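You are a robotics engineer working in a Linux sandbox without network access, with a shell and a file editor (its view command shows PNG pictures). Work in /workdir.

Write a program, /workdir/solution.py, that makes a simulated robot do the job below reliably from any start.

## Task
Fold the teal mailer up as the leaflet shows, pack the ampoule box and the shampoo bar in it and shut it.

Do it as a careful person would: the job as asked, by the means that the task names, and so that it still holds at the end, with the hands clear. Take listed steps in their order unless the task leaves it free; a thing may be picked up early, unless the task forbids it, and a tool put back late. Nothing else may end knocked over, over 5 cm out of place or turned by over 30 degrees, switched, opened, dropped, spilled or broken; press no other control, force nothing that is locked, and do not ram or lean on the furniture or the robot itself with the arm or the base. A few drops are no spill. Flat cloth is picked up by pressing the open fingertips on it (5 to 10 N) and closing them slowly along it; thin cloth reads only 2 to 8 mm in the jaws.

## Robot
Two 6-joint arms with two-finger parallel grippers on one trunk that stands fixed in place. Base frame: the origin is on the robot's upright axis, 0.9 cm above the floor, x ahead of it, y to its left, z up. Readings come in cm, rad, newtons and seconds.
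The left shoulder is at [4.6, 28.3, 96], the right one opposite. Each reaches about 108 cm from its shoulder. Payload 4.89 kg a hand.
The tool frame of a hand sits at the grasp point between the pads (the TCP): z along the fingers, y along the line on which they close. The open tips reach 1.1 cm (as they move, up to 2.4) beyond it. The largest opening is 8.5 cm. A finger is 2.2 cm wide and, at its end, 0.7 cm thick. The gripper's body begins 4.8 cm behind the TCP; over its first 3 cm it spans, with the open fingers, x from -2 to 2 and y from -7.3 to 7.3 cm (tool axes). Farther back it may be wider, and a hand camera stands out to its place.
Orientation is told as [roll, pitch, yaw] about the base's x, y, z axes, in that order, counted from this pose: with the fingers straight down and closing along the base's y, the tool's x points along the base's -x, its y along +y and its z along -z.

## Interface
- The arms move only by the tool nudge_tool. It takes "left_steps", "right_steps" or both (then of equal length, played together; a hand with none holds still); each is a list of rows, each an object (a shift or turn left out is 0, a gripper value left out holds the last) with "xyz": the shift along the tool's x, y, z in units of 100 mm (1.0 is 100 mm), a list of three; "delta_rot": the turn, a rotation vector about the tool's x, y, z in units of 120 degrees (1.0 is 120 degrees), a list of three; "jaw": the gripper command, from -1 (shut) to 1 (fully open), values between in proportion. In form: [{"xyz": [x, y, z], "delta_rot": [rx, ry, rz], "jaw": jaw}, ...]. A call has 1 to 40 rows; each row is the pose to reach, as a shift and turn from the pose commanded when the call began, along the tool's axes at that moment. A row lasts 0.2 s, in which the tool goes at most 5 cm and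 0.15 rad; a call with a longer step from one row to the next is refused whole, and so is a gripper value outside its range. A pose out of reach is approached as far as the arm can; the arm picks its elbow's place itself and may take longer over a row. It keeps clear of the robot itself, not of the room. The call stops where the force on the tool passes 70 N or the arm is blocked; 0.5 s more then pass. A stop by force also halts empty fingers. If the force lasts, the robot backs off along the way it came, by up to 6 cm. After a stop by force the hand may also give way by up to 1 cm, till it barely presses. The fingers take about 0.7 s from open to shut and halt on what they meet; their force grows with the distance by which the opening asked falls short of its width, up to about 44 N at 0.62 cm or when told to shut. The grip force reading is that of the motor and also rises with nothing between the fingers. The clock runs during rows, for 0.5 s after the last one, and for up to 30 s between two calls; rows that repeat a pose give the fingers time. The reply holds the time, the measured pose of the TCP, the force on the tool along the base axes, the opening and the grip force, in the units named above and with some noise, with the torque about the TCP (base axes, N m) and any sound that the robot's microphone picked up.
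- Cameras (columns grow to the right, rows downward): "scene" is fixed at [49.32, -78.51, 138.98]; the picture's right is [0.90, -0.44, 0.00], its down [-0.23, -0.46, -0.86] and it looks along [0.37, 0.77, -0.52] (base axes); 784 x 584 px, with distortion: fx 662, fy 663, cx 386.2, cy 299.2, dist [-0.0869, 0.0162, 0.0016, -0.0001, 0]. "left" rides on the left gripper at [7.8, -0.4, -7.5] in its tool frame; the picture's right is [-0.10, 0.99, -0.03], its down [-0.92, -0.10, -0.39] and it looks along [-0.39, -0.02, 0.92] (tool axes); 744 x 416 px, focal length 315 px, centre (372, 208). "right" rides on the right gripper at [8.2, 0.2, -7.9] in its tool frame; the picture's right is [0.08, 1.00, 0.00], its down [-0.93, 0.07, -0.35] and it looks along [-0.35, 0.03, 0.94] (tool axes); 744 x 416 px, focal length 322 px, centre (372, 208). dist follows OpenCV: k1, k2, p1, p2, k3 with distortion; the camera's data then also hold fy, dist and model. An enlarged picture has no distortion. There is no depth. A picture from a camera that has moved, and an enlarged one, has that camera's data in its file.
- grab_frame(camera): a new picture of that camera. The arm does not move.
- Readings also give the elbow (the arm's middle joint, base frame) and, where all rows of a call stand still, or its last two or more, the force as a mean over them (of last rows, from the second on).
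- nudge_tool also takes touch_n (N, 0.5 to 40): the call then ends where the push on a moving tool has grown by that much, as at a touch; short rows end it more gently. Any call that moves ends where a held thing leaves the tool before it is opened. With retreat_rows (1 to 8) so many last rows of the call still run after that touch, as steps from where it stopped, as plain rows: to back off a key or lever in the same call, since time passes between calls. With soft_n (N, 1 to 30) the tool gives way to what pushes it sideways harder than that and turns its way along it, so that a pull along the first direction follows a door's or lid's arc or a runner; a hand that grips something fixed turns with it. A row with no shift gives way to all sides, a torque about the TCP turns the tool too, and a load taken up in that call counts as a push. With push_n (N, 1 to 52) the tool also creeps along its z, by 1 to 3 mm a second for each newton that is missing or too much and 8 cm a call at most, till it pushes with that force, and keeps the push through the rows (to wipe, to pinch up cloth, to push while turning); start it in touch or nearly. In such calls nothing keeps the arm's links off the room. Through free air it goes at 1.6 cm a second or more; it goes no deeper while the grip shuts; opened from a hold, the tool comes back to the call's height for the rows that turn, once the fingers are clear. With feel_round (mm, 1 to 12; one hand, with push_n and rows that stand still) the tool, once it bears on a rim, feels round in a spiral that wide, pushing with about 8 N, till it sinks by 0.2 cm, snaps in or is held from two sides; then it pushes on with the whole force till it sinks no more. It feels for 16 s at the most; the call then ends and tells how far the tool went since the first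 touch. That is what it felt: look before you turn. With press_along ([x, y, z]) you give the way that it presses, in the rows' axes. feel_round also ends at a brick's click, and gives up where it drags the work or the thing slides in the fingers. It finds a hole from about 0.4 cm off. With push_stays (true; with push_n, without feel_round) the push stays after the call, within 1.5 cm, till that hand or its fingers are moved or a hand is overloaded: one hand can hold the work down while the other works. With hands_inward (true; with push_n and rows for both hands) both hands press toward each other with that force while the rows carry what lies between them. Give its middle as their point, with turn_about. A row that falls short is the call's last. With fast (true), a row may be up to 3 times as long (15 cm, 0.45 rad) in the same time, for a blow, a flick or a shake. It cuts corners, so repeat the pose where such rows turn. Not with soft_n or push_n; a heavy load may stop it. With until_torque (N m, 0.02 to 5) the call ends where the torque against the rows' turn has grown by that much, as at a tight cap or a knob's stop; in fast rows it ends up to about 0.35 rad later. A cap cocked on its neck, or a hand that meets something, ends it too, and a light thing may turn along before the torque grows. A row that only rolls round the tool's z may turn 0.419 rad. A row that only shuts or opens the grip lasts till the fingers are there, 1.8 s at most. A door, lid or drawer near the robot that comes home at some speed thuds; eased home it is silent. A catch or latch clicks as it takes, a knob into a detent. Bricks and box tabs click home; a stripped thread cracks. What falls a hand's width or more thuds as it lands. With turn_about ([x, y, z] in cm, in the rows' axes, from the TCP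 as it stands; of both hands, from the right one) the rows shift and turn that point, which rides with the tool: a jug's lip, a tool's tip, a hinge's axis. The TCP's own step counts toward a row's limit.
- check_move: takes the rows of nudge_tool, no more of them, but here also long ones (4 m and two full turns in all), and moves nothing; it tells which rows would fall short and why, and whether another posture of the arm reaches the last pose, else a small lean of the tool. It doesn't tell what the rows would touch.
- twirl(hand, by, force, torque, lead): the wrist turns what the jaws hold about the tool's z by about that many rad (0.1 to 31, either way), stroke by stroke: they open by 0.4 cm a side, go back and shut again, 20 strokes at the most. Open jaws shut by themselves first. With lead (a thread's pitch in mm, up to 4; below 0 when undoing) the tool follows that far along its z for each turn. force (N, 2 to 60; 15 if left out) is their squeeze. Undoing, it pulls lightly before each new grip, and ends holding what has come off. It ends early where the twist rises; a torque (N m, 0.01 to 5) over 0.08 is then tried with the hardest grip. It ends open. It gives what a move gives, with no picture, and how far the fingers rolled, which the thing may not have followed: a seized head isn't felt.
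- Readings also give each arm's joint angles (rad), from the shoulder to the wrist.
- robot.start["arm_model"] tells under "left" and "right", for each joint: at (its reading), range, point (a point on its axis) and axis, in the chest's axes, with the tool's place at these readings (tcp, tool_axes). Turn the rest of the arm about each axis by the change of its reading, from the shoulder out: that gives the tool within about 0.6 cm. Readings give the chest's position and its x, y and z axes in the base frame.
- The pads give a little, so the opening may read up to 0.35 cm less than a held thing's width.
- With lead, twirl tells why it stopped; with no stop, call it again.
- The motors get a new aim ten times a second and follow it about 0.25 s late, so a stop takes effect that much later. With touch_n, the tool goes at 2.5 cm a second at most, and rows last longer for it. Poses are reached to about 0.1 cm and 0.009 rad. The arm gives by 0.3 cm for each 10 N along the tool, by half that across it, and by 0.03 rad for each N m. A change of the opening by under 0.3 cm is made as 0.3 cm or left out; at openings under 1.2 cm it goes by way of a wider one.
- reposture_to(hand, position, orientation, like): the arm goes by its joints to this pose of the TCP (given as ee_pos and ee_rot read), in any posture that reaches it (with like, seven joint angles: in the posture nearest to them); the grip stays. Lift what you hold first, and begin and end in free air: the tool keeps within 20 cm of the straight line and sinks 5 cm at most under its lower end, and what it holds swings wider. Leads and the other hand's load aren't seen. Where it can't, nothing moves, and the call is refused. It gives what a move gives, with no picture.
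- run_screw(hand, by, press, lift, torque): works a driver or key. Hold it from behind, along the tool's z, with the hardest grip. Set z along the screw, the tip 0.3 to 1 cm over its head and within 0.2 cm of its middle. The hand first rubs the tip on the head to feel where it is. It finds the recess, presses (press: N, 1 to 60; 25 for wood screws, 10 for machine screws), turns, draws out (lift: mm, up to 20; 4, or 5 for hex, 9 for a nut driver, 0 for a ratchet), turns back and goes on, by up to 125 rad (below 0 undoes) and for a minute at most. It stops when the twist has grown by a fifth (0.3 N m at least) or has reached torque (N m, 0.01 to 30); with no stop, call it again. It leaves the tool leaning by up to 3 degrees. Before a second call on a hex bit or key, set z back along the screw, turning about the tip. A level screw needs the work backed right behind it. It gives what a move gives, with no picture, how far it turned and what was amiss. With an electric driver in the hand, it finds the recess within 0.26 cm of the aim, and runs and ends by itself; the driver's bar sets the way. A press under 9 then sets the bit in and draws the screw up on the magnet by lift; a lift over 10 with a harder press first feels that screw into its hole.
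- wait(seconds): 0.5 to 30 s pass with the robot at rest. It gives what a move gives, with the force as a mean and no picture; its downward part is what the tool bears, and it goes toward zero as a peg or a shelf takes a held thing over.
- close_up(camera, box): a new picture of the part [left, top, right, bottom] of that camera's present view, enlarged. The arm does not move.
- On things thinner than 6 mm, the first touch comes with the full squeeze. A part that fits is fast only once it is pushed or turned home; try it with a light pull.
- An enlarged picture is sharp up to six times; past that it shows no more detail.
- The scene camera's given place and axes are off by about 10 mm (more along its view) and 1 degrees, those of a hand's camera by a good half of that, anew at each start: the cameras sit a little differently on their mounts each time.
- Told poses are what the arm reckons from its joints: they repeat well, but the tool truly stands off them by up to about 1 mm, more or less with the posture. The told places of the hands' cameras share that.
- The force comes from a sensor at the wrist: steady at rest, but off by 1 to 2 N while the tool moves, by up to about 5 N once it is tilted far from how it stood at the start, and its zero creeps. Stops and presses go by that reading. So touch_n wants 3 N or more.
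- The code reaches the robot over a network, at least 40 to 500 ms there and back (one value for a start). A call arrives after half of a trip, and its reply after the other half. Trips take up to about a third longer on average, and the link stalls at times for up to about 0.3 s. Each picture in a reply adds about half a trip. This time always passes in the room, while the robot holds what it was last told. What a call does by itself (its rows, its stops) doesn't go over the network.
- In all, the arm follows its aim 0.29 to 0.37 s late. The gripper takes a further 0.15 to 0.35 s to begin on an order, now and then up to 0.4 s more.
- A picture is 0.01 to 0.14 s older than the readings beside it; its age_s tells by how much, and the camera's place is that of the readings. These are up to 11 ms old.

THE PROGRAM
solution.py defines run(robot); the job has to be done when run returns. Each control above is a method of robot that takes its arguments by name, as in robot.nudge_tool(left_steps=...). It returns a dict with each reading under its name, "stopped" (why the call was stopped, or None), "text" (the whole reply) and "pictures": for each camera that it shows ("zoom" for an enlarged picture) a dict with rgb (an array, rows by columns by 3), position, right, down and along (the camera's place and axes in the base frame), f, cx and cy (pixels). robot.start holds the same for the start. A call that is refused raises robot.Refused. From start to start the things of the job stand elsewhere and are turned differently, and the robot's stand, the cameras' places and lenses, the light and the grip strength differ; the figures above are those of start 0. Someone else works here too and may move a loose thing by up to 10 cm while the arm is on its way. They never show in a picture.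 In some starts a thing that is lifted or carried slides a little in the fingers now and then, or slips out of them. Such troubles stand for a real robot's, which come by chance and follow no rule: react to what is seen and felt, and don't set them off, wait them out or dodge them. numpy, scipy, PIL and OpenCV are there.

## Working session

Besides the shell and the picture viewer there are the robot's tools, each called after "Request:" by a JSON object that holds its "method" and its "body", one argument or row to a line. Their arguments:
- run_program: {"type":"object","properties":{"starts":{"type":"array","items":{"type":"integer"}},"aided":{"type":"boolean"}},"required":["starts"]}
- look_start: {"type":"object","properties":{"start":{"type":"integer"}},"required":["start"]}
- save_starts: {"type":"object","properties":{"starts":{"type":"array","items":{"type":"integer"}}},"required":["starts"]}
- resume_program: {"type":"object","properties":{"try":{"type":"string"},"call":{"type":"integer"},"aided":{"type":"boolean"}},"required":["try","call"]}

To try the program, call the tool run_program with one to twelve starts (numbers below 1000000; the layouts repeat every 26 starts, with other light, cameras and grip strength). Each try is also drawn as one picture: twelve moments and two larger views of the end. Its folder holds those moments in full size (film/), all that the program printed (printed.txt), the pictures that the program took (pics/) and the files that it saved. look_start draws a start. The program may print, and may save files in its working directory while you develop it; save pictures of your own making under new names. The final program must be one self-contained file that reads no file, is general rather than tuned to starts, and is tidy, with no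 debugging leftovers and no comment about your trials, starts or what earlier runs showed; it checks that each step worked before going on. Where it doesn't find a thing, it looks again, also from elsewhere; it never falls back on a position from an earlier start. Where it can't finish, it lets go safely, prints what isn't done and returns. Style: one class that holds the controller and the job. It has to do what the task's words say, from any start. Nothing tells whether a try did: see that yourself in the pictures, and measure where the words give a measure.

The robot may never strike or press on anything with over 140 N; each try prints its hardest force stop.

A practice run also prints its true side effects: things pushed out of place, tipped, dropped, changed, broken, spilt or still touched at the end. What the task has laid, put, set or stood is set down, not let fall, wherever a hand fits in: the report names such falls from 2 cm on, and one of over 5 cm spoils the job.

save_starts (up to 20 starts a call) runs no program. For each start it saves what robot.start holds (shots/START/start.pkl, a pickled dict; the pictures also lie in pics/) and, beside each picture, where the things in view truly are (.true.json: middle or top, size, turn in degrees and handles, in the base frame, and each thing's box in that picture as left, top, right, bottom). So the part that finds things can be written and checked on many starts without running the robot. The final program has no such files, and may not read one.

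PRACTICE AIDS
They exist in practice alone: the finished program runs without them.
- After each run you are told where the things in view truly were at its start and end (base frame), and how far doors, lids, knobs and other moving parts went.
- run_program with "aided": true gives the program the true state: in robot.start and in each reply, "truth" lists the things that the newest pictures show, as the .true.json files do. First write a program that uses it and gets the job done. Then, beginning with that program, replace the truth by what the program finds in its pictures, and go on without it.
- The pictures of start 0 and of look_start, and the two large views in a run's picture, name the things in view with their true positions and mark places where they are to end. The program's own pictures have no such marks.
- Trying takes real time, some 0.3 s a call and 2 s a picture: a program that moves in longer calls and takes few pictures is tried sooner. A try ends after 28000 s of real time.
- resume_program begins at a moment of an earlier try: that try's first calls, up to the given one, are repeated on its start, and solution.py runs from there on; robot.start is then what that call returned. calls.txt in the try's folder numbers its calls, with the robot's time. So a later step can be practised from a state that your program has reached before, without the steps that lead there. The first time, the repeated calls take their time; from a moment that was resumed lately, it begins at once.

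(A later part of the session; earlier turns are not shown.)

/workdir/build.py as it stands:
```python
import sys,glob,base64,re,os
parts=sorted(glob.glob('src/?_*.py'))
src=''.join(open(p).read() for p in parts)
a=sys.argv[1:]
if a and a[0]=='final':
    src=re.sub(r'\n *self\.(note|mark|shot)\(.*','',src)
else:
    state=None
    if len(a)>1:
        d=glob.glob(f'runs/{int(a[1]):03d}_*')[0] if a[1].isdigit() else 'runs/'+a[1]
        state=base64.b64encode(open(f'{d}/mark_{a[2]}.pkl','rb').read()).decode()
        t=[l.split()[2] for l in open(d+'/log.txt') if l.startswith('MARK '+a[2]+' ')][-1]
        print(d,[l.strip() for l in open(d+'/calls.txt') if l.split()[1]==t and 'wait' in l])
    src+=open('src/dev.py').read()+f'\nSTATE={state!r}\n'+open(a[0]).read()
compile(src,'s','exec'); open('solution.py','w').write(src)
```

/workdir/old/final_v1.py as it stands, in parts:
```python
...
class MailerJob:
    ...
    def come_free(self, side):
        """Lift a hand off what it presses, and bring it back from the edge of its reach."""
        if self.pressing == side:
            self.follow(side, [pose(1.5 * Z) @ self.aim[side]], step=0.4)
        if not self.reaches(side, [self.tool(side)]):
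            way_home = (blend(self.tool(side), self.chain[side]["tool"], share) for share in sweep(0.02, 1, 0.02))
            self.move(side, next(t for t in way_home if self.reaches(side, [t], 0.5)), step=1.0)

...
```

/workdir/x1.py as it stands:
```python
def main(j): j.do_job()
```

Request:
{"method": "run_program", "body": {
  "starts": [52,53,54,55,56,57]
}}

```text
start 52: the program ran to its end; ended at 1132 s after 554 calls; force stops 0; side effects: none; picture: runs/062_start52/film.png
truly, at the start (base frame, cm): teal mailer middle [76.7, 16.2, 77.2], turned -122.0 degrees; ampoule box middle [87.4, -25.4, 78.8], turned 159.0 degrees; teal mailer inside top [77.0, 16.0, 77.4], turned -122.0 degrees; shampoo bar middle [72.1, -16.8, 78.9], turned -117.0 degrees; teal mailer front wall middle [69.2, 20.8, 77.2], turned to 0.0 degrees (shut 90.0, open 0.0); teal mailer right front ear middle [63.1, 10.8, 77.2], turned to -0.0 degrees (shut 90.0, open 0.0); teal mailer left front ear middle [75.5, 30.8, 77.2], turned to -0.0 degrees (shut 90.0, open 0.0); teal mailer right outer wall middle [69.7, 4.9, 77.2], turned to -0.0 degrees (shut 90.0, open 0.0); teal mailer right wall top middle [67.7, 1.7, 77.2], turned to -0.0 degrees (shut 90.0, open 0.0); teal mailer right inner wall middle [65.7, -1.6, 77.2], turned to 0.0 degrees (shut 90.0, open 0.0); teal mailer left outer wall middle [83.7, 27.5, 77.2], turned to -0.0 degrees (shut 90.0, open 0.0); teal mailer left wall top middle [85.7, 30.8, 77.2], turned to 0.0 degrees (shut 90.0, open 0.0); teal mailer back wall middle [84.2, 11.6, 77.2], turned to -0.0 degrees (shut 90.0, open 0.0); teal mailer right back ear middle [77.9, 1.7, 77.2], turned to 0.0 degrees (shut 90.0, open 0.0); teal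 mailer left inner wall middle [87.7, 34.0, 77.2], turned to 0.0 degrees (shut 90.0, open 0.0); teal mailer left back ear middle [90.2, 21.7, 77.2], turned to 0.0 degrees (shut 90.0, open 0.0)
truly, at the end (base frame, cm): teal mailer middle [74.1, 14.3, 77.2], turned -97.0 degrees; ampoule box middle [74.2, 14.4, 78.4], turned -98.0 degrees; teal mailer inside top [74.5, 14.3, 77.4], turned -97.0 degrees; shampoo bar middle [74.3, 14.3, 80.4], turned 83.0 degrees; teal mailer left wall top middle [75.3, 23.7, 84.3], turned to 93.7 degrees (shut 90.0, open 0.0); teal mailer right wall top middle [72.9, 5.0, 84.3], turned to 93.4 degrees (shut 90.0, open 0.0); teal mailer left outer wall middle [75.3, 24.0, 80.8], turned to 89.6 degrees (shut 90.0, open 0.0); teal mailer left front ear middle [72.3, 24.0, 80.7], turned to 89.5 degrees (shut 90.0, open 0.0); teal mailer right outer wall middle [72.9, 4.6, 80.8], turned to 89.6 degrees (shut 90.0, open 0.0); teal mailer left inner wall middle [75.2, 23.3, 80.8], turned to 85.8 degrees (shut 90.0, open 0.0); teal mailer left lid wing middle [75.3, 22.6, 81.5], turned to 94.5 degrees (shut 90.0, open 0.0); teal mailer right lid wing middle [73.2, 5.9, 81.5], turned to 92.2 degrees (shut 90.0, open 0.0); teal mailer right inner wall middle [73.0, 5.4, 80.8], turned to 86.0 degrees (shut 90.0, open 0.0); kit board middle [80.2, -20.0, 77.5], turned -96.0 degrees; teal mailer lid middle [74.1, 14.3, 84.1], turned to 91.3 degrees (shut 90.0, open 0.0); teal mailer front wall middle [68.8, 15.0, 80.7], turned to 89.3 degrees (shut 90.0, open 0.0)
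truly, parts that move: teal mailer front wall turns from 90 (shut) to 0 (open) degrees: 0 at the start, 0 to 145.9 on the way, 89.3 at the end; teal mailer right front ear turns from 90 (shut) to 0 (open) degrees: -0 at the start, -25.7 to 157.9 on the way, 89.5 at the end; teal mailer left front ear turns from 90 (shut) to 0 (open) degrees: -0 at the start, -25.7 to 157.6 on the way, 89.5 at the end; teal mailer right outer wall turns from 90 (shut) to 0 (open) degrees: -0 at the start, -0.1 to 90.5 on the way, 89.6 at the end; teal mailer right wall top turns from 90 (shut) to 0 (open) degrees: -0 at the start, -0 to 95 on the way, 93.4 at the end; teal mailer right inner wall turns from 90 (shut) to 0 (open) degrees: 0 at the start, -0.1 to 110.2 on the way, 86 at the end; teal mailer left outer wall turns from 90 (shut) to 0 (open) degrees: -0 at the start, -0.1 to 90.4 on the way, 89.6 at the end; teal mailer left wall top turns from 90 (shut) to 0 (open) degrees: 0 at the start, 0 to 99.2 on the way, 93.7 at the end
The mailer is folded, packed and shut.

start 53: the program ran to its end; ended at 1059 s after 532 calls; force stops 0; side effects: none; picture: runs/062_start53/film.png
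truly, at the start (base frame, cm): teal mailer middle [73.7, -1.3, 78.1], turned -110.0 degrees; ampoule box middle [78.0, -30.2, 79.8], turned -57.0 degrees; teal mailer inside top [74.1, -1.5, 78.3], turned -110.0 degrees; shampoo bar middle [65.8, -35.9, 79.8], turned 93.0 degrees; teal mailer left front ear middle [69.1, 12.5, 78.1], turned to -0.0 degrees (shut 90.0, open 0.0); teal mailer front wall middle [65.0, 1.9, 78.1], turned to 0.0 degrees (shut 90.0, open 0.0); kit board middle [72.6, -34.5, 78.4], turned -86.0 degrees; teal mailer left outer wall middle [78.0, 10.5, 78.1], turned to -0.0 degrees (shut 90.0, open 0.0); teal mailer right front ear middle [61.2, -8.9, 78.1], turned to -0.0 degrees (shut 90.0, open 0.0); teal mailer left wall top middle [79.3, 13.9, 78.1], turned to 0.0 degrees (shut 90.0, open 0.0); teal mailer left inner wall middle [80.5, 17.3, 78.1], turned to 0.0 degrees (shut 90.0, open 0.0); rubber stamp middle [86.4, -47.9, 81.9], turned -50.0 degrees; teal mailer right inner wall middle [66.9, -20.0, 78.1], turned to 0.0 degrees (shut 90.0, open 0.0); teal mailer right outer wall middle [69.4, -13.1, 78.1], turned to -0.0 degrees (shut 90.0, open 0.0); teal mailer left back ear middle [86.2, 6.3, 78.1], turned to 0.0 degrees (shut 90.0, open 0.0); teal mailer back wall middle [82.4, -4.5, 78.1], turned to -0.0 degrees (shut 90.0, open 0.0)
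truly, at the end (base frame, cm): teal mailer middle [72.0, 7.3, 78.1], turned -93.0 degrees; ampoule box middle [72.1, 7.0, 79.3], turned 87.0 degrees; teal mailer inside top [72.5, 7.2, 78.3], turned -93.0 degrees; shampoo bar middle [72.3, 7.2, 81.4], turned -93.0 degrees; teal mailer left wall top middle [72.5, 16.1, 84.8], turned to 93.3 degrees (shut 90.0, open 0.0); teal mailer right wall top middle [71.6, -1.6, 84.8], turned to 93.1 degrees (shut 90.0, open 0.0); teal mailer left outer wall middle [72.5, 16.4, 81.5], turned to 89.6 degrees (shut 90.0, open 0.0); teal mailer right outer wall middle [71.6, -1.9, 81.5], turned to 89.6 degrees (shut 90.0, open 0.0); teal mailer left front ear middle [69.1, 16.2, 81.4], turned to 89.5 degrees (shut 90.0, open 0.0); teal mailer left lid wing middle [72.6, 15.3, 82.2], turned to 89.1 degrees (shut 90.0, open 0.0); teal mailer left inner wall middle [72.4, 15.7, 81.5], turned to 86.0 degrees (shut 90.0, open 0.0); teal mailer right lid wing middle [71.8, -0.8, 82.2], turned to 89.1 degrees (shut 90.0, open 0.0); teal mailer right inner wall middle [71.6, -1.2, 81.5], turned to 86.2 degrees (shut 90.0, open 0.0); teal mailer lid middle [72.1, 7.3, 84.6], turned to 91.1 degrees (shut 90.0, open 0.0); kit board middle [72.6, -34.5, 78.4], turned -86.0 degrees; teal mailer front wall middle [66.1, 7.6, 81.5], turned to 89.3 degrees (shut 90.0, open 0.0)
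truly, parts that move: teal mailer left front ear turns from 90 (shut) to 0 (open) degrees: -0 at the start, -27.2 to 155.6 on the way, 89.5 at the end; teal mailer front wall turns from 90 (shut) to 0 (open) degrees: 0 at the start, 0 to 146.2 on the way, 89.3 at the end; teal mailer left outer wall turns from 90 (shut) to 0 (open) degrees: -0 at the start, -0.1 to 90.4 on the way, 89.6 at the end; teal mailer right front ear turns from 90 (shut) to 0 (open) degrees: -0 at the start, -27.2 to 156.5 on the way, 89.5 at the end; teal mailer left wall top turns from 90 (shut) to 0 (open) degrees: 0 at the start, 0 to 99 on the way, 93.3 at the end; teal mailer left inner wall turns from 90 (shut) to 0 (open) degrees: 0 at the start, 0 to 111.3 on the way, 86 at the end; teal mailer right inner wall turns from 90 (shut) to 0 (open) degrees: 0 at the start, 0 to 111.3 on the way, 86.2 at the end; teal mailer right outer wall turns from 90 (shut) to 0 (open) degrees: -0 at the start, -0.1 to 90.6 on the way, 89.6 at the end
The mailer is folded, packed and shut.

start 54: the program ran to its end; ended at 1180 s after 593 calls; force stops 0; side effects: none; picture: runs/062_start54/film.png
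truly, at the start (base frame, cm): teal mailer middle [72.0, 35.0, 78.5], turned -51.0 degrees; ampoule box middle [96.9, 0.9, 80.0], turned -171.0 degrees; teal mailer inside top [72.3, 35.3, 78.6], turned -51.0 degrees; shampoo bar middle [85.7, -8.1, 80.3], turned 66.0 degrees; teal mailer left front ear middle [57.6, 39.1, 78.5], turned to -0.0 degrees (shut 90.0, open 0.0); teal mailer left wall top middle [61.2, 48.6, 78.5], turned to 0.0 degrees (shut 90.0, open 0.0); teal mailer left inner wall middle [58.8, 51.5, 78.5], turned to 0.0 degrees (shut 90.0, open 0.0); teal mailer left outer wall middle [63.5, 45.6, 78.5], turned to -0.0 degrees (shut 90.0, open 0.0); teal mailer front wall middle [65.2, 29.6, 78.5], turned to 0.0 degrees (shut 90.0, open 0.0); teal mailer left back ear middle [71.2, 50.0, 78.5], turned to 0.0 degrees (shut 90.0, open 0.0); kit board middle [85.3, -1.7, 78.7], turned -51.0 degrees; teal mailer back wall middle [78.9, 40.6, 78.5], turned to -0.0 degrees (shut 90.0, open 0.0); teal mailer right front ear middle [72.9, 20.1, 78.5], turned to -0.0 degrees (shut 90.0, open 0.0)
truly, at the end (base frame, cm): teal mailer middle [67.5, 22.0, 78.5], turned -74.0 degrees; ampoule box middle [67.6, 21.9, 79.6], turned -74.0 degrees; teal mailer inside top [67.9, 22.1, 78.6], turned -74.0 degrees; shampoo bar middle [67.6, 22.0, 81.7], turned -73.0 degrees; teal mailer left wall top middle [64.8, 31.4, 85.3], turned to 93.3 degrees (shut 90.0, open 0.0); teal mailer right wall top middle [70.2, 12.6, 85.3], turned to 93.8 degrees (shut 90.0, open 0.0); teal mailer left outer wall middle [64.7, 31.7, 81.9], turned to 89.6 degrees (shut 90.0, open 0.0); teal mailer left front ear middle [61.9, 30.5, 81.8], turned to 89.5 degrees (shut 90.0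, open 0.0); teal mailer right outer wall middle [70.3, 12.2, 81.9], turned to 89.6 degrees (shut 90.0, open 0.0); teal mailer right front ear middle [67.3, 11.7, 81.8], turned to 89.5 degrees (shut 90.0, open 0.0); teal mailer left inner wall middle [64.9, 31.0, 81.9], turned to 86.1 degrees (shut 90.0, open 0.0); teal mailer left lid wing middle [65.2, 30.5, 82.6], turned to 92.8 degrees (shut 90.0, open 0.0); teal mailer right lid wing middle [70.2, 13.4, 82.6], turned to 90.9 degrees (shut 90.0, open 0.0); teal mailer right inner wall middle [70.1, 12.9, 81.9], turned to 85.6 degrees (shut 90.0, open 0.0); kit board middle [85.3, -1.7, 78.7], turned -51.0 degrees; teal mailer lid middle [67.5, 22.0, 85.1], turned to 91.3 degrees (shut 90.0, open 0.0)
truly, parts that move: teal mailer left front ear turns from 90 (shut) to 0 (open) degrees: -0 at the start, -23.1 to 155.8 on the way, 89.5 at the end; teal mailer left wall top turns from 90 (shut) to 0 (open) degrees: 0 at the start, 0 to 94.9 on the way, 93.3 at the end; teal mailer left inner wall turns from 90 (shut) to 0 (open) degrees: 0 at the start, 0 to 136.1 on the way, 86.1 at the end; teal mailer left outer wall turns from 90 (shut) to 0 (open) degrees: -0 at the start, -0.1 to 90.4 on the way, 89.6 at the end; teal mailer front wall turns from 90 (shut) to 0 (open) degrees: 0 at the start, 0 to 144.8 on the way, 89.3 at the end; teal mailer left back ear turns from 90 (shut) to 0 (open) degrees: 0 at the start, -18.9 to 156.3 on the way, 89.5 at the end; teal mailer back wall turns from 90 (shut) to 0 (open) degrees: -0 at the start, -0.1 to 145.1 on the way, 91.1 at the end; teal mailer right front ear turns from 90 (shut) to 0 (open) degrees: -0 at the start, -23.1 to 158.1 on the way, 89.5 at the end
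The mailer is folded, packed and shut.

start 55: the program ran to its end; ended at 1339 s after 637 calls; force stops 0; side effects: none; picture: runs/062_start55/film.png
truly, at the start (base frame, cm): teal mailer middle [76.9, 15.2, 78.2], turned -66.0 degrees; ampoule box middle [83.9, -15.9, 79.7], turned -163.0 degrees; teal mailer inside top [77.3, 15.4, 78.3], turned -66.0 degrees; shampoo bar middle [71.3, -16.4, 79.8], turned -123.0 degrees; teal mailer left front ear middle [63.7, 21.5, 78.2], turned to -0.0 degrees (shut 90.0, open 0.0); teal mailer left inner wall middle [68.5, 34.0, 78.2], turned to 0.0 degrees (shut 90.0, open 0.0); teal mailer left wall top middle [70.1, 30.4, 78.2], turned to 0.0 degrees (shut 90.0, open 0.0); teal mailer left outer wall middle [71.8, 26.7, 78.2], turned to -0.0 degrees (shut 90.0, open 0.0); teal mailer front wall middle [68.1, 11.3, 78.2], turned to 0.0 degrees (shut 90.0, open 0.0); kit board middle [79.4, -17.0, 78.4], turned -89.0 degrees; teal mailer left back ear middle [81.1, 29.2, 78.2], turned to 0.0 degrees (shut 90.0, open 0.0); teal mailer right front ear middle [72.8, 1.1, 78.2], turned to -0.0 degrees (shut 90.0, open 0.0); teal mailer back wall middle [85.8, 19.1, 78.2], turned to -0.0 degrees (shut 90.0, open 0.0); rubber stamp middle [88.5, -31.6, 81.9], turned -82.0 degrees; teal mailer right inner wall middle [85.3, -3.6, 78.2], turned to 0.0 degrees (shut 90.0, open 0.0); teal mailer left lid wing middle [90.1, 32.6, 78.2], turned to 0.0 degrees (shut 90.0, open 0.0)
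truly, at the end (base frame, cm): teal mailer middle [71.3, 15.6, 78.2], turned -92.0 degrees; ampoule box middle [71.5, 15.6, 79.2], turned -92.0 degrees; teal mailer inside top [71.8, 15.5, 78.3], turned -92.0 degrees; shampoo bar middle [71.5, 15.4, 81.3], turned 88.0 degrees; teal mailer left wall top middle [71.6, 24.1, 85.6], turned to 93.8 degrees (shut 90.0, open 0.0); teal mailer right wall top middle [71.0, 7.0, 85.6], turned to 92.7 degrees (shut 90.0, open 0.0); teal mailer left outer wall middle [71.7, 24.4, 81.9], turned to 89.7 degrees (shut 90.0, open 0.0); teal mailer right outer wall middle [71.0, 6.7, 81.9], turned to 89.7 degrees (shut 90.0, open 0.0); teal mailer left front ear middle [68.3, 24.2, 81.8], turned to 89.5 degrees (shut 90.0, open 0.0); teal mailer right front ear middle [67.7, 7.2, 81.8], turned to 89.7 degrees (shut 90.0, open 0.0); teal mailer left lid wing middle [71.8, 23.2, 82.6], turned to 91.5 degrees (shut 90.0, open 0.0); teal mailer left inner wall middle [71.6, 23.7, 81.9], turned to 85.7 degrees (shut 90.0, open 0.0); teal mailer right lid wing middle [71.2, 7.9, 82.6], turned to 91.3 degrees (shut 90.0, open 0.0); teal mailer right inner wall middle [71.0, 7.4, 81.9], turned to 86.7 degrees (shut 90.0, open 0.0); kit board middle [79.4, -17.0, 78.4], turned -89.0 degrees; teal mailer lid middle [71.4, 15.6, 85.4], turned to 91.2 degrees (shut 90.0, open 0.0)
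truly, parts that move: teal mailer left front ear turns from 90 (shut) to 0 (open) degrees: -0 at the start, -25.9 to 157.8 on the way, 89.5 at the end; teal mailer left inner wall turns from 90 (shut) to 0 (open) degrees: 0 at the start, 0 to 106.5 on the way, 85.7 at the end; teal mailer left wall top turns from 90 (shut) to 0 (open) degrees: 0 at the start, 0 to 99.3 on the way, 93.8 at the end; teal mailer left outer wall turns from 90 (shut) to 0 (open) degrees: -0 at the start, -0.1 to 90.4 on the way, 89.7 at the end; teal mailer front wall turns from 90 (shut) to 0 (open) degrees: 0 at the start, 0 to 146 on the way, 89.3 at the end; teal mailer left back ear turns from 90 (shut) to 0 (open) degrees: 0 at the start, -18.4 to 156.8 on the way, 89.5 at the end; teal mailer right front ear turns from 90 (shut) to 0 (open) degrees: -0 at the start, -25.9 to 158.1 on the way, 89.7 at the end; teal mailer back wall turns from 90 (shut) to 0 (open) degrees: -0 at the start, -0.1 to 145.2 on the way, 91 at the end
The mailer is folded, packed and shut.

start 56: the program ran to its end; ended at 1024 s after 546 calls; force stops 0; side effects: none; picture: runs/062_start56/film.png
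truly, at the start (base frame, cm): teal mailer middle [74.2, 13.7, 78.0], turned -92.0 degrees; ampoule box middle [93.2, -12.1, 79.6], turned -48.0 degrees; teal mailer inside top [74.6, 13.6, 78.1], turned -92.0 degrees; shampoo bar middle [78.0, -14.4, 79.6], turned -22.0 degrees; teal mailer left front ear middle [66.1, 25.2, 78.0], turned to -0.0 degrees (shut 90.0, open 0.0); teal mailer left wall top middle [74.9, 29.8, 78.0], turned to 0.0 degrees (shut 90.0, open 0.0); teal mailer left inner wall middle [75.1, 33.4, 78.0], turned to 0.0 degrees (shut 90.0, open 0.0); teal mailer left outer wall middle [74.7, 26.1, 78.0], turned to -0.0 degrees (shut 90.0, open 0.0); teal mailer left back ear middle [83.3, 24.5, 78.0], turned to 0.0 degrees (shut 90.0, open 0.0); teal mailer front wall middle [65.5, 14.0, 78.0], turned to 0.0 degrees (shut 90.0, open 0.0); teal mailer back wall middle [82.9, 13.3, 78.0], turned to -0.0 degrees (shut 90.0, open 0.0); teal mailer left lid wing middle [91.9, 23.3, 78.0], turned to 0.0 degrees (shut 90.0, open 0.0); teal mailer right front ear middle [65.1, 2.8, 78.0], turned to -0.0 degrees (shut 90.0, open 0.0); teal mailer right inner wall middle [73.3, -6.1, 78.0], turned to 0.0 degrees (shut 90.0, open 0.0); teal mailer lid middle [91.5, 12.9, 78.0], turned to -0.0 degrees (shut 90.0, open 0.0); teal mailer right outer wall middle [73.7, 1.2, 78.0], turned to -0.0 degrees (shut 90.0, open 0.0)
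truly, at the end (base frame, cm): teal mailer middle [71.2, 17.5, 78.0], turned -82.0 degrees; ampoule box middle [71.2, 17.7, 79.1], turned 97.0 degrees; teal mailer inside top [71.6, 17.5, 78.1], turned -82.0 degrees; shampoo bar middle [71.3, 17.5, 81.2], turned -82.0 degrees; teal mailer left wall top middle [69.9, 26.2, 84.6], turned to 94.0 degrees (shut 90.0, open 0.0); teal mailer right wall top middle [72.4, 8.7, 84.6], turned to 93.4 degrees (shut 90.0, open 0.0); teal mailer left outer wall middle [69.9, 26.6, 81.3], turned to 89.6 degrees (shut 90.0, open 0.0); teal mailer right outer wall middle [72.4, 8.4, 81.3], turned to 89.6 degrees (shut 90.0, open 0.0); teal mailer left front ear middle [66.9, 25.8, 81.2], turned to 89.5 degrees (shut 90.0, open 0.0); teal mailer right front ear middle [69.4, 8.3, 81.2], turned to 89.5 degrees (shut 90.0, open 0.0); teal mailer left lid wing middle [70.2, 25.3, 82.0], turned to 92.2 degrees (shut 90.0, open 0.0); teal mailer left inner wall middle [70.0, 25.8, 81.3], turned to 85.4 degrees (shut 90.0, open 0.0); teal mailer right lid wing middle [72.4, 9.5, 82.0], turned to 89.1 degrees (shut 90.0, open 0.0); teal mailer right inner wall middle [72.3, 9.1, 81.3], turned to 86.0 degrees (shut 90.0, open 0.0); kit board middle [87.0, -16.7, 78.2], turned -65.0 degrees; teal mailer lid middle [71.2, 17.5, 84.4], turned to 91.3 degrees (shut 90.0, open 0.0)
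truly, parts that move: teal mailer left front ear turns from 90 (shut) to 0 (open) degrees: -0 at the start, -24.5 to 154.9 on the way, 89.5 at the end; teal mailer left wall top turns from 90 (shut) to 0 (open) degrees: 0 at the start, 0 to 99.1 on the way, 94 at the end; teal mailer left inner wall turns from 90 (shut) to 0 (open) degrees: 0 at the start, 0 to 111.6 on the way, 85.4 at the end; teal mailer left outer wall turns from 90 (shut) to 0 (open) degrees: -0 at the start, -0.1 to 90.4 on the way, 89.6 at the end; teal mailer left back ear turns from 90 (shut) to 0 (open) degrees: 0 at the start, -18.7 to 156 on the way, 89.5 at the end; teal mailer front wall turns from 90 (shut) to 0 (open) degrees: 0 at the start, 0 to 145.3 on the way, 89.3 at the end; teal mailer back wall turns from 90 (shut) to 0 (open) degrees: -0 at the start, -0.1 to 145.1 on the way, 91.1 at the end; teal mailer left lid wing turns from 90 (shut) to 0 (open) degrees: 0 at the start, 0 to 159.3 on the way, 92.2 at the end
The mailer is folded, packed and shut.

start 57: the program ran to its end; ended at 1096 s after 566 calls; force stops 0; side effects: none; picture: runs/062_start57/film.png
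truly, at the start (base frame, cm): teal mailer middle [70.6, 38.6, 78.7], turned -76.0 degrees; ampoule box middle [92.0, 0.7, 80.3], turned 176.0 degrees; teal mailer inside top [71.1, 38.7, 78.9], turned -76.0 degrees; shampoo bar middle [70.8, 2.2, 80.4], turned -153.0 degrees; teal mailer front wall middle [61.4, 36.3, 78.7], turned to -0.1 degrees (shut 90.0, open 0.0); teal mailer left front ear middle [58.6, 47.8, 78.8], turned to 0.8 degrees (shut 90.0, open 0.0); teal mailer right front ear middle [64.5, 24.8, 78.7], turned to -0.1 degrees (shut 90.0, open 0.0); teal mailer left outer wall middle [67.3, 51.6, 78.7], turned to 0.0 degrees (shut 90.0, open 0.0); teal mailer left wall top middle [66.3, 55.5, 78.7], turned to 0.2 degrees (shut 90.0, open 0.0); teal mailer right outer wall middle [73.9, 25.7, 78.7], turned to -0.1 degrees (shut 90.0, open 0.0); teal mailer left inner wall middle [65.3, 59.4, 78.8], turned to 0.2 degrees (shut 90.0, open 0.0); teal mailer back wall middle [79.9, 41.0, 78.7], turned to -0.2 degrees (shut 90.0, open 0.0); teal mailer left back ear middle [76.8, 52.4, 78.7], turned to 0.4 degrees (shut 90.0, open 0.0); teal mailer right wall top middle [74.9, 21.7, 78.7], turned to 0.1 degrees (shut 90.0, open 0.0); teal mailer right back ear middle [82.6, 29.4, 78.7], turned to 0.0 degrees (shut 90.0, open 0.0); teal mailer right inner wall middle [75.9, 17.8, 78.7], turned to 0.2 degrees (shut 90.0, open 0.0)
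truly, at the end (base frame, cm): teal mailer middle [68.5, 21.8, 78.7], turned -90.0 degrees; ampoule box middle [68.7, 22.1, 79.9], turned -90.0 degrees; shampoo bar middle [68.6, 21.9, 82.1], turned -90.0 degrees; teal mailer left wall top middle [68.5, 31.1, 86.2], turned to 93.7 degrees (shut 90.0, open 0.0); teal mailer right wall top middle [68.5, 12.5, 86.2], turned to 93.8 degrees (shut 90.0, open 0.0); teal mailer left outer wall middle [68.5, 31.5, 82.5], turned to 89.7 degrees (shut 90.0, open 0.0); teal mailer left front ear middle [65.2, 31.1, 82.3], turned to 89.5 degrees (shut 90.0, open 0.0); teal mailer right outer wall middle [68.5, 12.2, 82.5], turned to 89.7 degrees (shut 90.0, open 0.0); teal mailer left lid wing middle [68.6, 30.2, 83.1], turned to 91.7 degrees (shut 90.0, open 0.0); teal mailer left inner wall middle [68.5, 30.8, 82.5], turned to 85.8 degrees (shut 90.0, open 0.0); teal mailer right lid wing middle [68.6, 13.4, 83.1], turned to 91.0 degrees (shut 90.0, open 0.0); teal mailer right inner wall middle [68.5, 12.9, 82.5], turned to 85.6 degrees (shut 90.0, open 0.0); kit board middle [80.5, 1.7, 78.9], turned -69.0 degrees; teal mailer lid middle [68.5, 21.8, 86.0], turned to 91.2 degrees (shut 90.0, open 0.0); teal mailer front wall middle [62.6, 21.8, 82.4], turned to 89.3 degrees (shut 90.0, open 0.0); teal mailer tuck flap middle [62.9, 21.8, 82.3], turned to 88.4 degrees (shut 90.0, open 0.0)
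truly, parts that move: teal mailer front wall turns from 90 (shut) to 0 (open) degrees: -0.1 at the start, -0.1 to 145.1 on the way, 89.3 at the end; teal mailer left front ear turns from 90 (shut) to 0 (open) degrees: 0.8 at the start, -23.4 to 156.1 on the way, 89.5 at the end; teal mailer right front ear turns from 90 (shut) to 0 (open) degrees: -0.1 at the start, -23.4 to 158 on the way, 89.5 at the end; teal mailer left outer wall turns from 90 (shut) to 0 (open) degrees: 0 at the start, -0.1 to 90.4 on the way, 89.7 at the end; teal mailer left wall top turns from 90 (shut) to 0 (open) degrees: 0.2 at the start, 0.2 to 99.1 on the way, 93.7 at the end; teal mailer right outer wall turns from 90 (shut) to 0 (open) degrees: -0.1 at the start, -0.1 to 90.6 on the way, 89.7 at the end; teal mailer left inner wall turns from 90 (shut) to 0 (open) degrees: 0.2 at the start, 0.1 to 114.2 on the way, 85.8 at the end; teal mailer back wall turns from 90 (shut) to 0 (open) degrees: -0.2 at the start, -0.2 to 145 on the way, 91 at the end
The mailer is folded, packed and shut.
```

View /workdir/runs/062_start55/film.png

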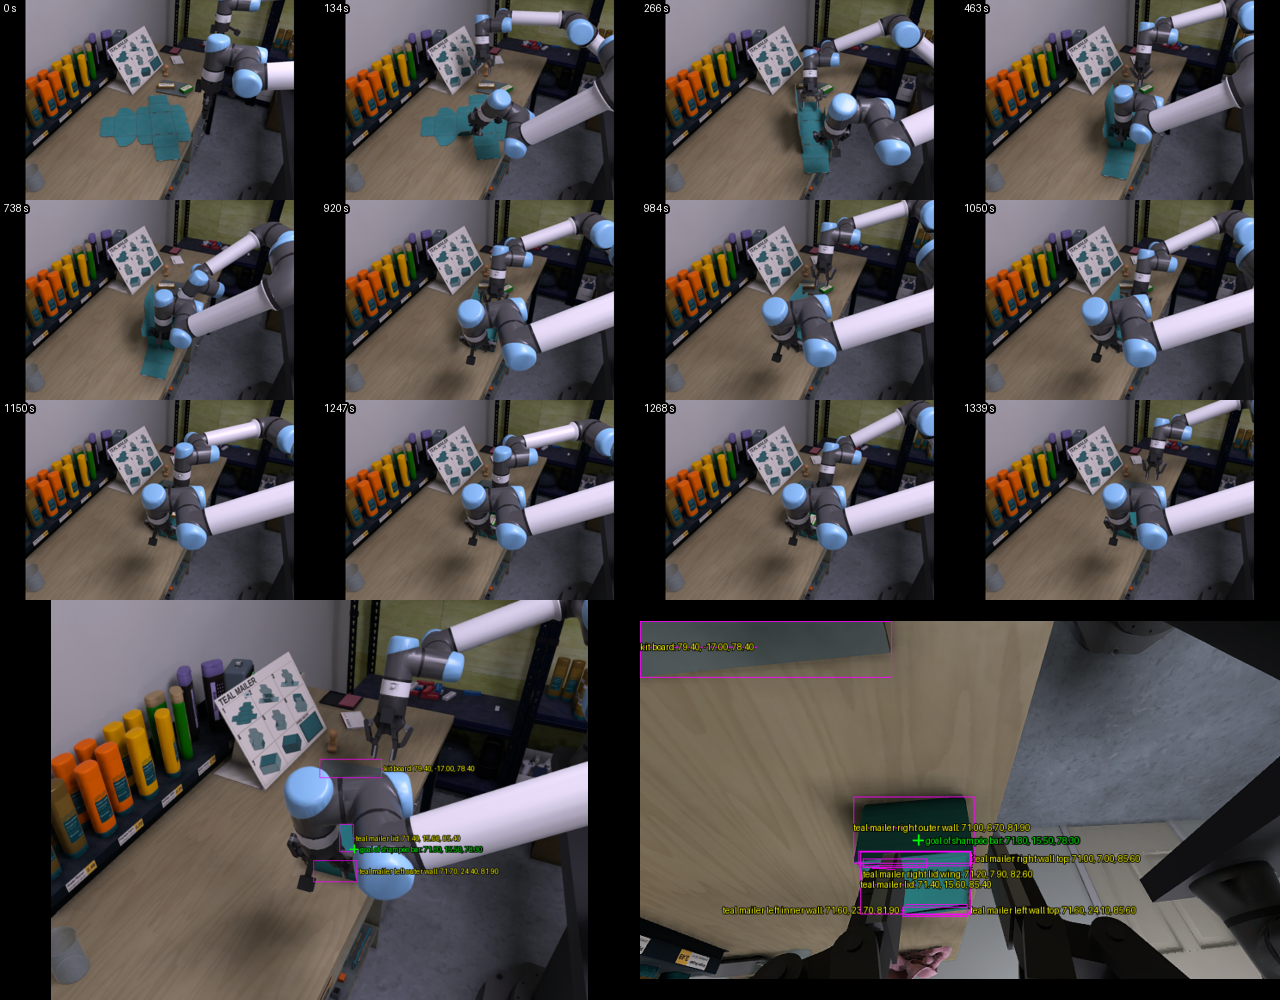

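```bash
cd /workdir; ls runs/062_start55 runs/062_start55/film; for s in 52 53 54 55 56 57; do cat runs/062_start$s/printed.txt; done
```

```text
runs/062_start55:
calls.txt
film
film.png
pics
printed.txt
solution.py

runs/062_start55/film:
00_0s.png
01_134s.png
02_266s.png
03_463s.png
04_738s.png
05_920s.png
06_984s.png
07_1050s.png
08_1150s.png
09_1247s.png
10_1268s.png
11_1339s.png
The mailer is folded, packed and shut.
The mailer is folded, packed and shut.
The mailer is folded, packed and shut.
The mailer is folded, packed and shut.
The mailer is folded, packed and shut.
The mailer is folded, packed and shut.
```

```bash
cd /workdir && python3 build.py x1.py
```

```text
(no output)
```

Request:
{"method": "run_program", "body": {
  "starts": [58,59,60,61,62,63,64,65,66,67],
  "aided": true
}}

```text
start 58: the program ran to its end; ended at 1236 s after 537 calls; force stops 0; side effects: none; picture: runs/063_start58/film.png
truly, at the start (base frame, cm): teal mailer middle [71.8, 8.6, 77.7], turned -65.0 degrees; ampoule box middle [86.5, -23.4, 79.4], turned -19.0 degrees; teal mailer inside top [72.2, 8.8, 77.9], turned -65.0 degrees; shampoo bar middle [71.8, -24.4, 79.4], turned -31.0 degrees; teal mailer left front ear middle [58.8, 14.5, 77.7], turned to -0.0 degrees (shut 90.0, open 0.0); teal mailer left wall top middle [64.8, 23.6, 77.7], turned to 0.0 degrees (shut 90.0, open 0.0); teal mailer left outer wall middle [66.5, 19.9, 77.7], turned to -0.0 degrees (shut 90.0, open 0.0); teal mailer left inner wall middle [63.0, 27.2, 77.7], turned to 0.0 degrees (shut 90.0, open 0.0); teal mailer front wall middle [63.4, 4.6, 77.7], turned to 0.0 degrees (shut 90.0, open 0.0); teal mailer left back ear middle [75.6, 22.4, 77.7], turned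 to 0.0 degrees (shut 90.0, open 0.0); teal mailer right front ear middle [68.1, -5.1, 77.7], turned to -0.0 degrees (shut 90.0, open 0.0); teal mailer back wall middle [80.4, 12.7, 77.7], turned to -0.0 degrees (shut 90.0, open 0.0); teal mailer right outer wall middle [77.2, -2.6, 77.7], turned to -0.0 degrees (shut 90.0, open 0.0); kit board middle [79.8, -29.2, 78.0], turned -99.0 degrees; teal mailer left lid wing middle [84.3, 26.0, 77.7], turned to 0.0 degrees (shut 90.0, open 0.0)
truly, at the end (base frame, cm): teal mailer middle [69.6, 13.4, 77.7], turned -87.0 degrees; ampoule box middle [69.7, 13.2, 78.9], turned 92.0 degrees; teal mailer inside top [70.0, 13.4, 77.9], turned -87.0 degrees; shampoo bar middle [69.9, 13.1, 81.1], turned 93.0 degrees; teal mailer left wall top middle [69.1, 21.7, 85.2], turned to 93.6 degrees (shut 90.0, open 0.0); teal mailer right wall top middle [70.1, 5.1, 85.2], turned to 94.0 degrees (shut 90.0, open 0.0); teal mailer right outer wall middle [70.1, 4.7, 81.5], turned to 89.7 degrees (shut 90.0, open 0.0); teal mailer left outer wall middle [69.1, 22.0, 81.5], turned to 89.7 degrees (shut 90.0, open 0.0); teal mailer right front ear middle [66.9, 4.9, 81.3], turned to 89.7 degrees (shut 90.0, open 0.0); teal mailer left front ear middle [65.9, 21.5, 81.3], turned to 89.5 degrees (shut 90.0, open 0.0); teal mailer right lid wing middle [70.2, 6.0, 82.2], turned to 92.3 degrees (shut 90.0, open 0.0); teal mailer left lid wing middle [69.3, 20.8, 82.2], turned to 92.7 degrees (shut 90.0, open 0.0); teal mailer right inner wall middle [70.0, 5.4, 81.5], turned to 85.5 degrees (shut 90.0, open 0.0); teal mailer left inner wall middle [69.1, 21.3, 81.5], turned to 85.9 degrees (shut 90.0, open 0.0); teal mailer lid middle [69.6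, 13.4, 85.0], turned to 91.3 degrees (shut 90.0, open 0.0); teal mailer front wall middle [63.9, 13.1, 81.4], turned to 89.3 degrees (shut 90.0, open 0.0)
truly, parts that move: teal mailer left front ear turns from 90 (shut) to 0 (open) degrees: -0 at the start, -27.9 to 157.4 on the way, 89.5 at the end; teal mailer left wall top turns from 90 (shut) to 0 (open) degrees: 0 at the start, 0 to 99.3 on the way, 93.6 at the end; teal mailer left outer wall turns from 90 (shut) to 0 (open) degrees: -0 at the start, -0.1 to 90.4 on the way, 89.7 at the end; teal mailer left inner wall turns from 90 (shut) to 0 (open) degrees: 0 at the start, 0 to 107.2 on the way, 85.9 at the end; teal mailer front wall turns from 90 (shut) to 0 (open) degrees: 0 at the start, 0 to 146.8 on the way, 89.3 at the end; teal mailer left back ear turns from 90 (shut) to 0 (open) degrees: 0 at the start, -17.8 to 157 on the way, 89.5 at the end; teal mailer right front ear turns from 90 (shut) to 0 (open) degrees: -0 at the start, -27.9 to 164.5 on the way, 89.7 at the end; teal mailer back wall turns from 90 (shut) to 0 (open) degrees: -0 at the start, -0.4 to 144.4 on the way, 91 at the end
Trying to pack the ampoule box: the right hand was stopped on its way
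The mailer is folded, packed and shut.

start 59: the program ran to its end; ended at 1375 s after 676 calls; force stops 0; side effects: none; picture: runs/063_start59/film.png
truly, at the start (base frame, cm): teal mailer middle [79.1, 30.5, 77.6], turned -61.0 degrees; ampoule box middle [96.6, 6.4, 79.2], turned -110.0 degrees; teal mailer inside top [79.5, 30.7, 77.8], turned -61.0 degrees; shampoo bar middle [84.7, 2.0, 79.3], turned 42.0 degrees; teal mailer left front ear middle [65.6, 36.4, 77.6], turned to -0.0 degrees (shut 90.0, open 0.0); teal mailer left inner wall middle [69.0, 48.8, 77.6], turned to 0.0 degrees (shut 90.0, open 0.0); teal mailer left wall top middle [70.8, 45.4, 77.6], turned to 0.0 degrees (shut 90.0, open 0.0); teal mailer left outer wall middle [72.7, 42.0, 77.6], turned to -0.0 degrees (shut 90.0, open 0.0); teal mailer front wall middle [71.2, 26.1, 77.6], turned to 0.0 degrees (shut 90.0, open 0.0); teal mailer left back ear middle [81.2, 45.1, 77.6], turned to 0.0 degrees (shut 90.0, open 0.0)
truly, at the end (base frame, cm): teal mailer middle [75.6, 30.7, 77.6], turned -86.0 degrees; ampoule box middle [75.7, 30.2, 78.7], turned 95.0 degrees; teal mailer inside top [76.0, 30.7, 77.8], turned -86.0 degrees; shampoo bar middle [75.8, 30.5, 80.6], turned -85.0 degrees; teal mailer right wall top middle [76.3, 21.4, 84.7], turned to 93.4 degrees (shut 90.0, open 0.0); teal mailer left wall top middle [74.9, 40.0, 84.7], turned to 93.8 degrees (shut 90.0, open 0.0); teal mailer left outer wall middle [74.9, 40.3, 81.2], turned to 89.6 degrees (shut 90.0, open 0.0); teal mailer right outer wall middle [76.3, 21.0, 81.2], turned to 89.6 degrees (shut 90.0, open 0.0); teal mailer right front ear middle [73.2, 21.2, 81.1], turned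 to 89.5 degrees (shut 90.0, open 0.0); teal mailer left front ear middle [71.8, 39.8, 81.1], turned to 89.5 degrees (shut 90.0, open 0.0); teal mailer right lid wing middle [76.4, 22.2, 81.9], turned to 90.2 degrees (shut 90.0, open 0.0); teal mailer left lid wing middle [75.2, 39.1, 81.9], turned to 92.3 degrees (shut 90.0, open 0.0); teal mailer left inner wall middle [75.0, 39.6, 81.2], turned to 85.6 degrees (shut 90.0, open 0.0); teal mailer right inner wall middle [76.3, 21.8, 81.2], turned to 86.0 degrees (shut 90.0, open 0.0); kit board middle [90.1, -1.6, 77.9], turned -68.0 degrees; teal mailer lid middle [75.6, 30.7, 84.5], turned to 91.3 degrees (shut 90.0, open 0.0)
truly, parts that move: teal mailer left front ear turns from 90 (shut) to 0 (open) degrees: -0 at the start, -27.9 to 154.8 on the way, 89.5 at the end; teal mailer left inner wall turns from 90 (shut) to 0 (open) degrees: 0 at the start, 0 to 108 on the way, 85.6 at the end; teal mailer left wall top turns from 90 (shut) to 0 (open) degrees: 0 at the start, 0 to 98.9 on the way, 93.8 at the end; teal mailer left outer wall turns from 90 (shut) to 0 (open) degrees: -0 at the start, -0.1 to 90.4 on the way, 89.6 at the end; teal mailer front wall turns from 90 (shut) to 0 (open) degrees: 0 at the start, 0 to 146.9 on the way, 89.3 at the end; teal mailer left back ear turns from 90 (shut) to 0 (open) degrees: 0 at the start, -18.5 to 156.9 on the way, 89.5 at the end; teal mailer back wall turns from 90 (shut) to 0 (open) degrees: -0 at the start, -0 to 145 on the way, 91.1 at the end; teal mailer lid turns from 90 (shut) to 0 (open) degrees: -0 at the start, -56 to 91.4 on the way, 91.3 at the end
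The mailer is folded, packed and shut.

start 60: the program ran to its end; ended at 1049 s after 513 calls; force stops 0; side effects: none; picture: runs/063_start60/film.png
truly, at the start (base frame, cm): teal mailer middle [73.4, 12.2, 79.1], turned -111.0 degrees; ampoule box middle [84.0, -22.5, 80.8], turned 27.0 degrees; teal mailer inside top [73.8, 12.1, 79.3], turned -111.0 degrees; shampoo bar middle [65.5, -22.1, 80.8], turned -167.0 degrees; kit board middle [73.7, -26.3, 79.4], turned -92.0 degrees; rubber stamp middle [87.3, -37.3, 82.9], turned -92.0 degrees; block of goods-in forms middle [85.5, -51.5, 79.4], turned -33.0 degrees; teal mailer left front ear middle [69.4, 25.7, 79.1], turned to -0.0 degrees (shut 90.0, open 0.0); teal mailer front wall middle [65.2, 15.4, 79.1], turned to 0.0 degrees (shut 90.0, open 0.0); teal mailer left outer wall middle [77.9, 23.9, 79.1], turned to -0.0 degrees (shut 90.0, open 0.0); teal mailer left wall top middle [79.3, 27.4, 79.1], turned to 0.0 degrees (shut 90.0, open 0.0); teal mailer right front ear middle [61.3, 5.1, 79.1], turned to -0.0 degrees (shut 90.0, open 0.0); teal mailer left inner wall middle [80.7, 30.8, 79.1], turned to 0.0 degrees (shut 90.0, open 0.0); teal mailer right inner wall middle [66.1, -6.4, 79.1], turned to 0.0 degrees (shut 90.0, open 0.0); teal mailer right outer wall middle [68.8, 0.6, 79.1], turned to -0.0 degrees (shut 90.0, open 0.0); teal mailer left back ear middle [85.5, 19.4, 79.1], turned to 0.0 degrees (shut 90.0, open 0.0)
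truly, at the end (base frame, cm): teal mailer middle [67.0, 13.0, 79.1], turned -82.0 degrees; ampoule box middle [67.0, 12.8, 80.3], turned 99.0 degrees; teal mailer inside top [67.4, 13.0, 79.3], turned -82.0 degrees; shampoo bar middle [67.3, 13.0, 82.4], turned 98.0 degrees; teal mailer left wall top middle [65.7, 21.6, 86.0], turned to 93.2 degrees (shut 90.0, open 0.0); teal mailer right wall top middle [68.3, 4.3, 86.0], turned to 93.1 degrees (shut 90.0, open 0.0); teal mailer left outer wall middle [65.7, 21.9, 82.6], turned to 89.6 degrees (shut 90.0, open 0.0); teal mailer left front ear middle [62.8, 21.2, 82.5], turned to 89.5 degrees (shut 90.0, open 0.0); teal mailer right outer wall middle [68.3, 4.0, 82.6], turned to 89.6 degrees (shut 90.0, open 0.0); teal mailer left inner wall middle [65.8, 21.2, 82.6], turned to 86.1 degrees (shut 90.0, open 0.0); teal mailer left lid wing middle [66.0, 20.7, 83.2], turned to 92.8 degrees (shut 90.0, open 0.0); teal mailer right lid wing middle [68.3, 5.2, 83.2], turned to 91.2 degrees (shut 90.0, open 0.0); teal mailer right inner wall middle [68.2, 4.7, 82.6], turned to 86.3 degrees (shut 90.0, open 0.0); kit board middle [73.7, -26.3, 79.4], turned -92.0 degrees; teal mailer lid middle [67.0, 13.0, 85.8], turned to 91.3 degrees (shut 90.0, open 0.0); teal mailer front wall middle [61.6, 12.2, 82.5], turned to 89.3 degrees (shut 90.0, open 0.0)
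truly, parts that move: teal mailer left front ear turns from 90 (shut) to 0 (open) degrees: -0 at the start, -25.9 to 157.4 on the way, 89.5 at the end; teal mailer front wall turns from 90 (shut) to 0 (open) degrees: 0 at the start, 0 to 145.9 on the way, 89.3 at the end; teal mailer left outer wall turns from 90 (shut) to 0 (open) degrees: -0 at the start, -0.1 to 90.4 on the way, 89.6 at the end; teal mailer left wall top turns from 90 (shut) to 0 (open) degrees: 0 at the start, 0 to 99.1 on the way, 93.2 at the end; teal mailer right front ear turns from 90 (shut) to 0 (open) degrees: -0 at the start, -25.9 to 155.6 on the way, 89.7 at the end; teal mailer left inner wall turns from 90 (shut) to 0 (open) degrees: 0 at the start, 0 to 107.2 on the way, 86.1 at the end; teal mailer right inner wall turns from 90 (shut) to 0 (open) degrees: 0 at the start, 0 to 128.8 on the way, 86.3 at the end; teal mailer right outer wall turns from 90 (shut) to 0 (open) degrees: -0 at the start, -0.1 to 90.5 on the way, 89.6 at the end
The mailer is folded, packed and shut.

start 61: the program ran to its end; ended at 1215 s after 553 calls; force stops 0; side effects: none; picture: runs/063_start61/film.png
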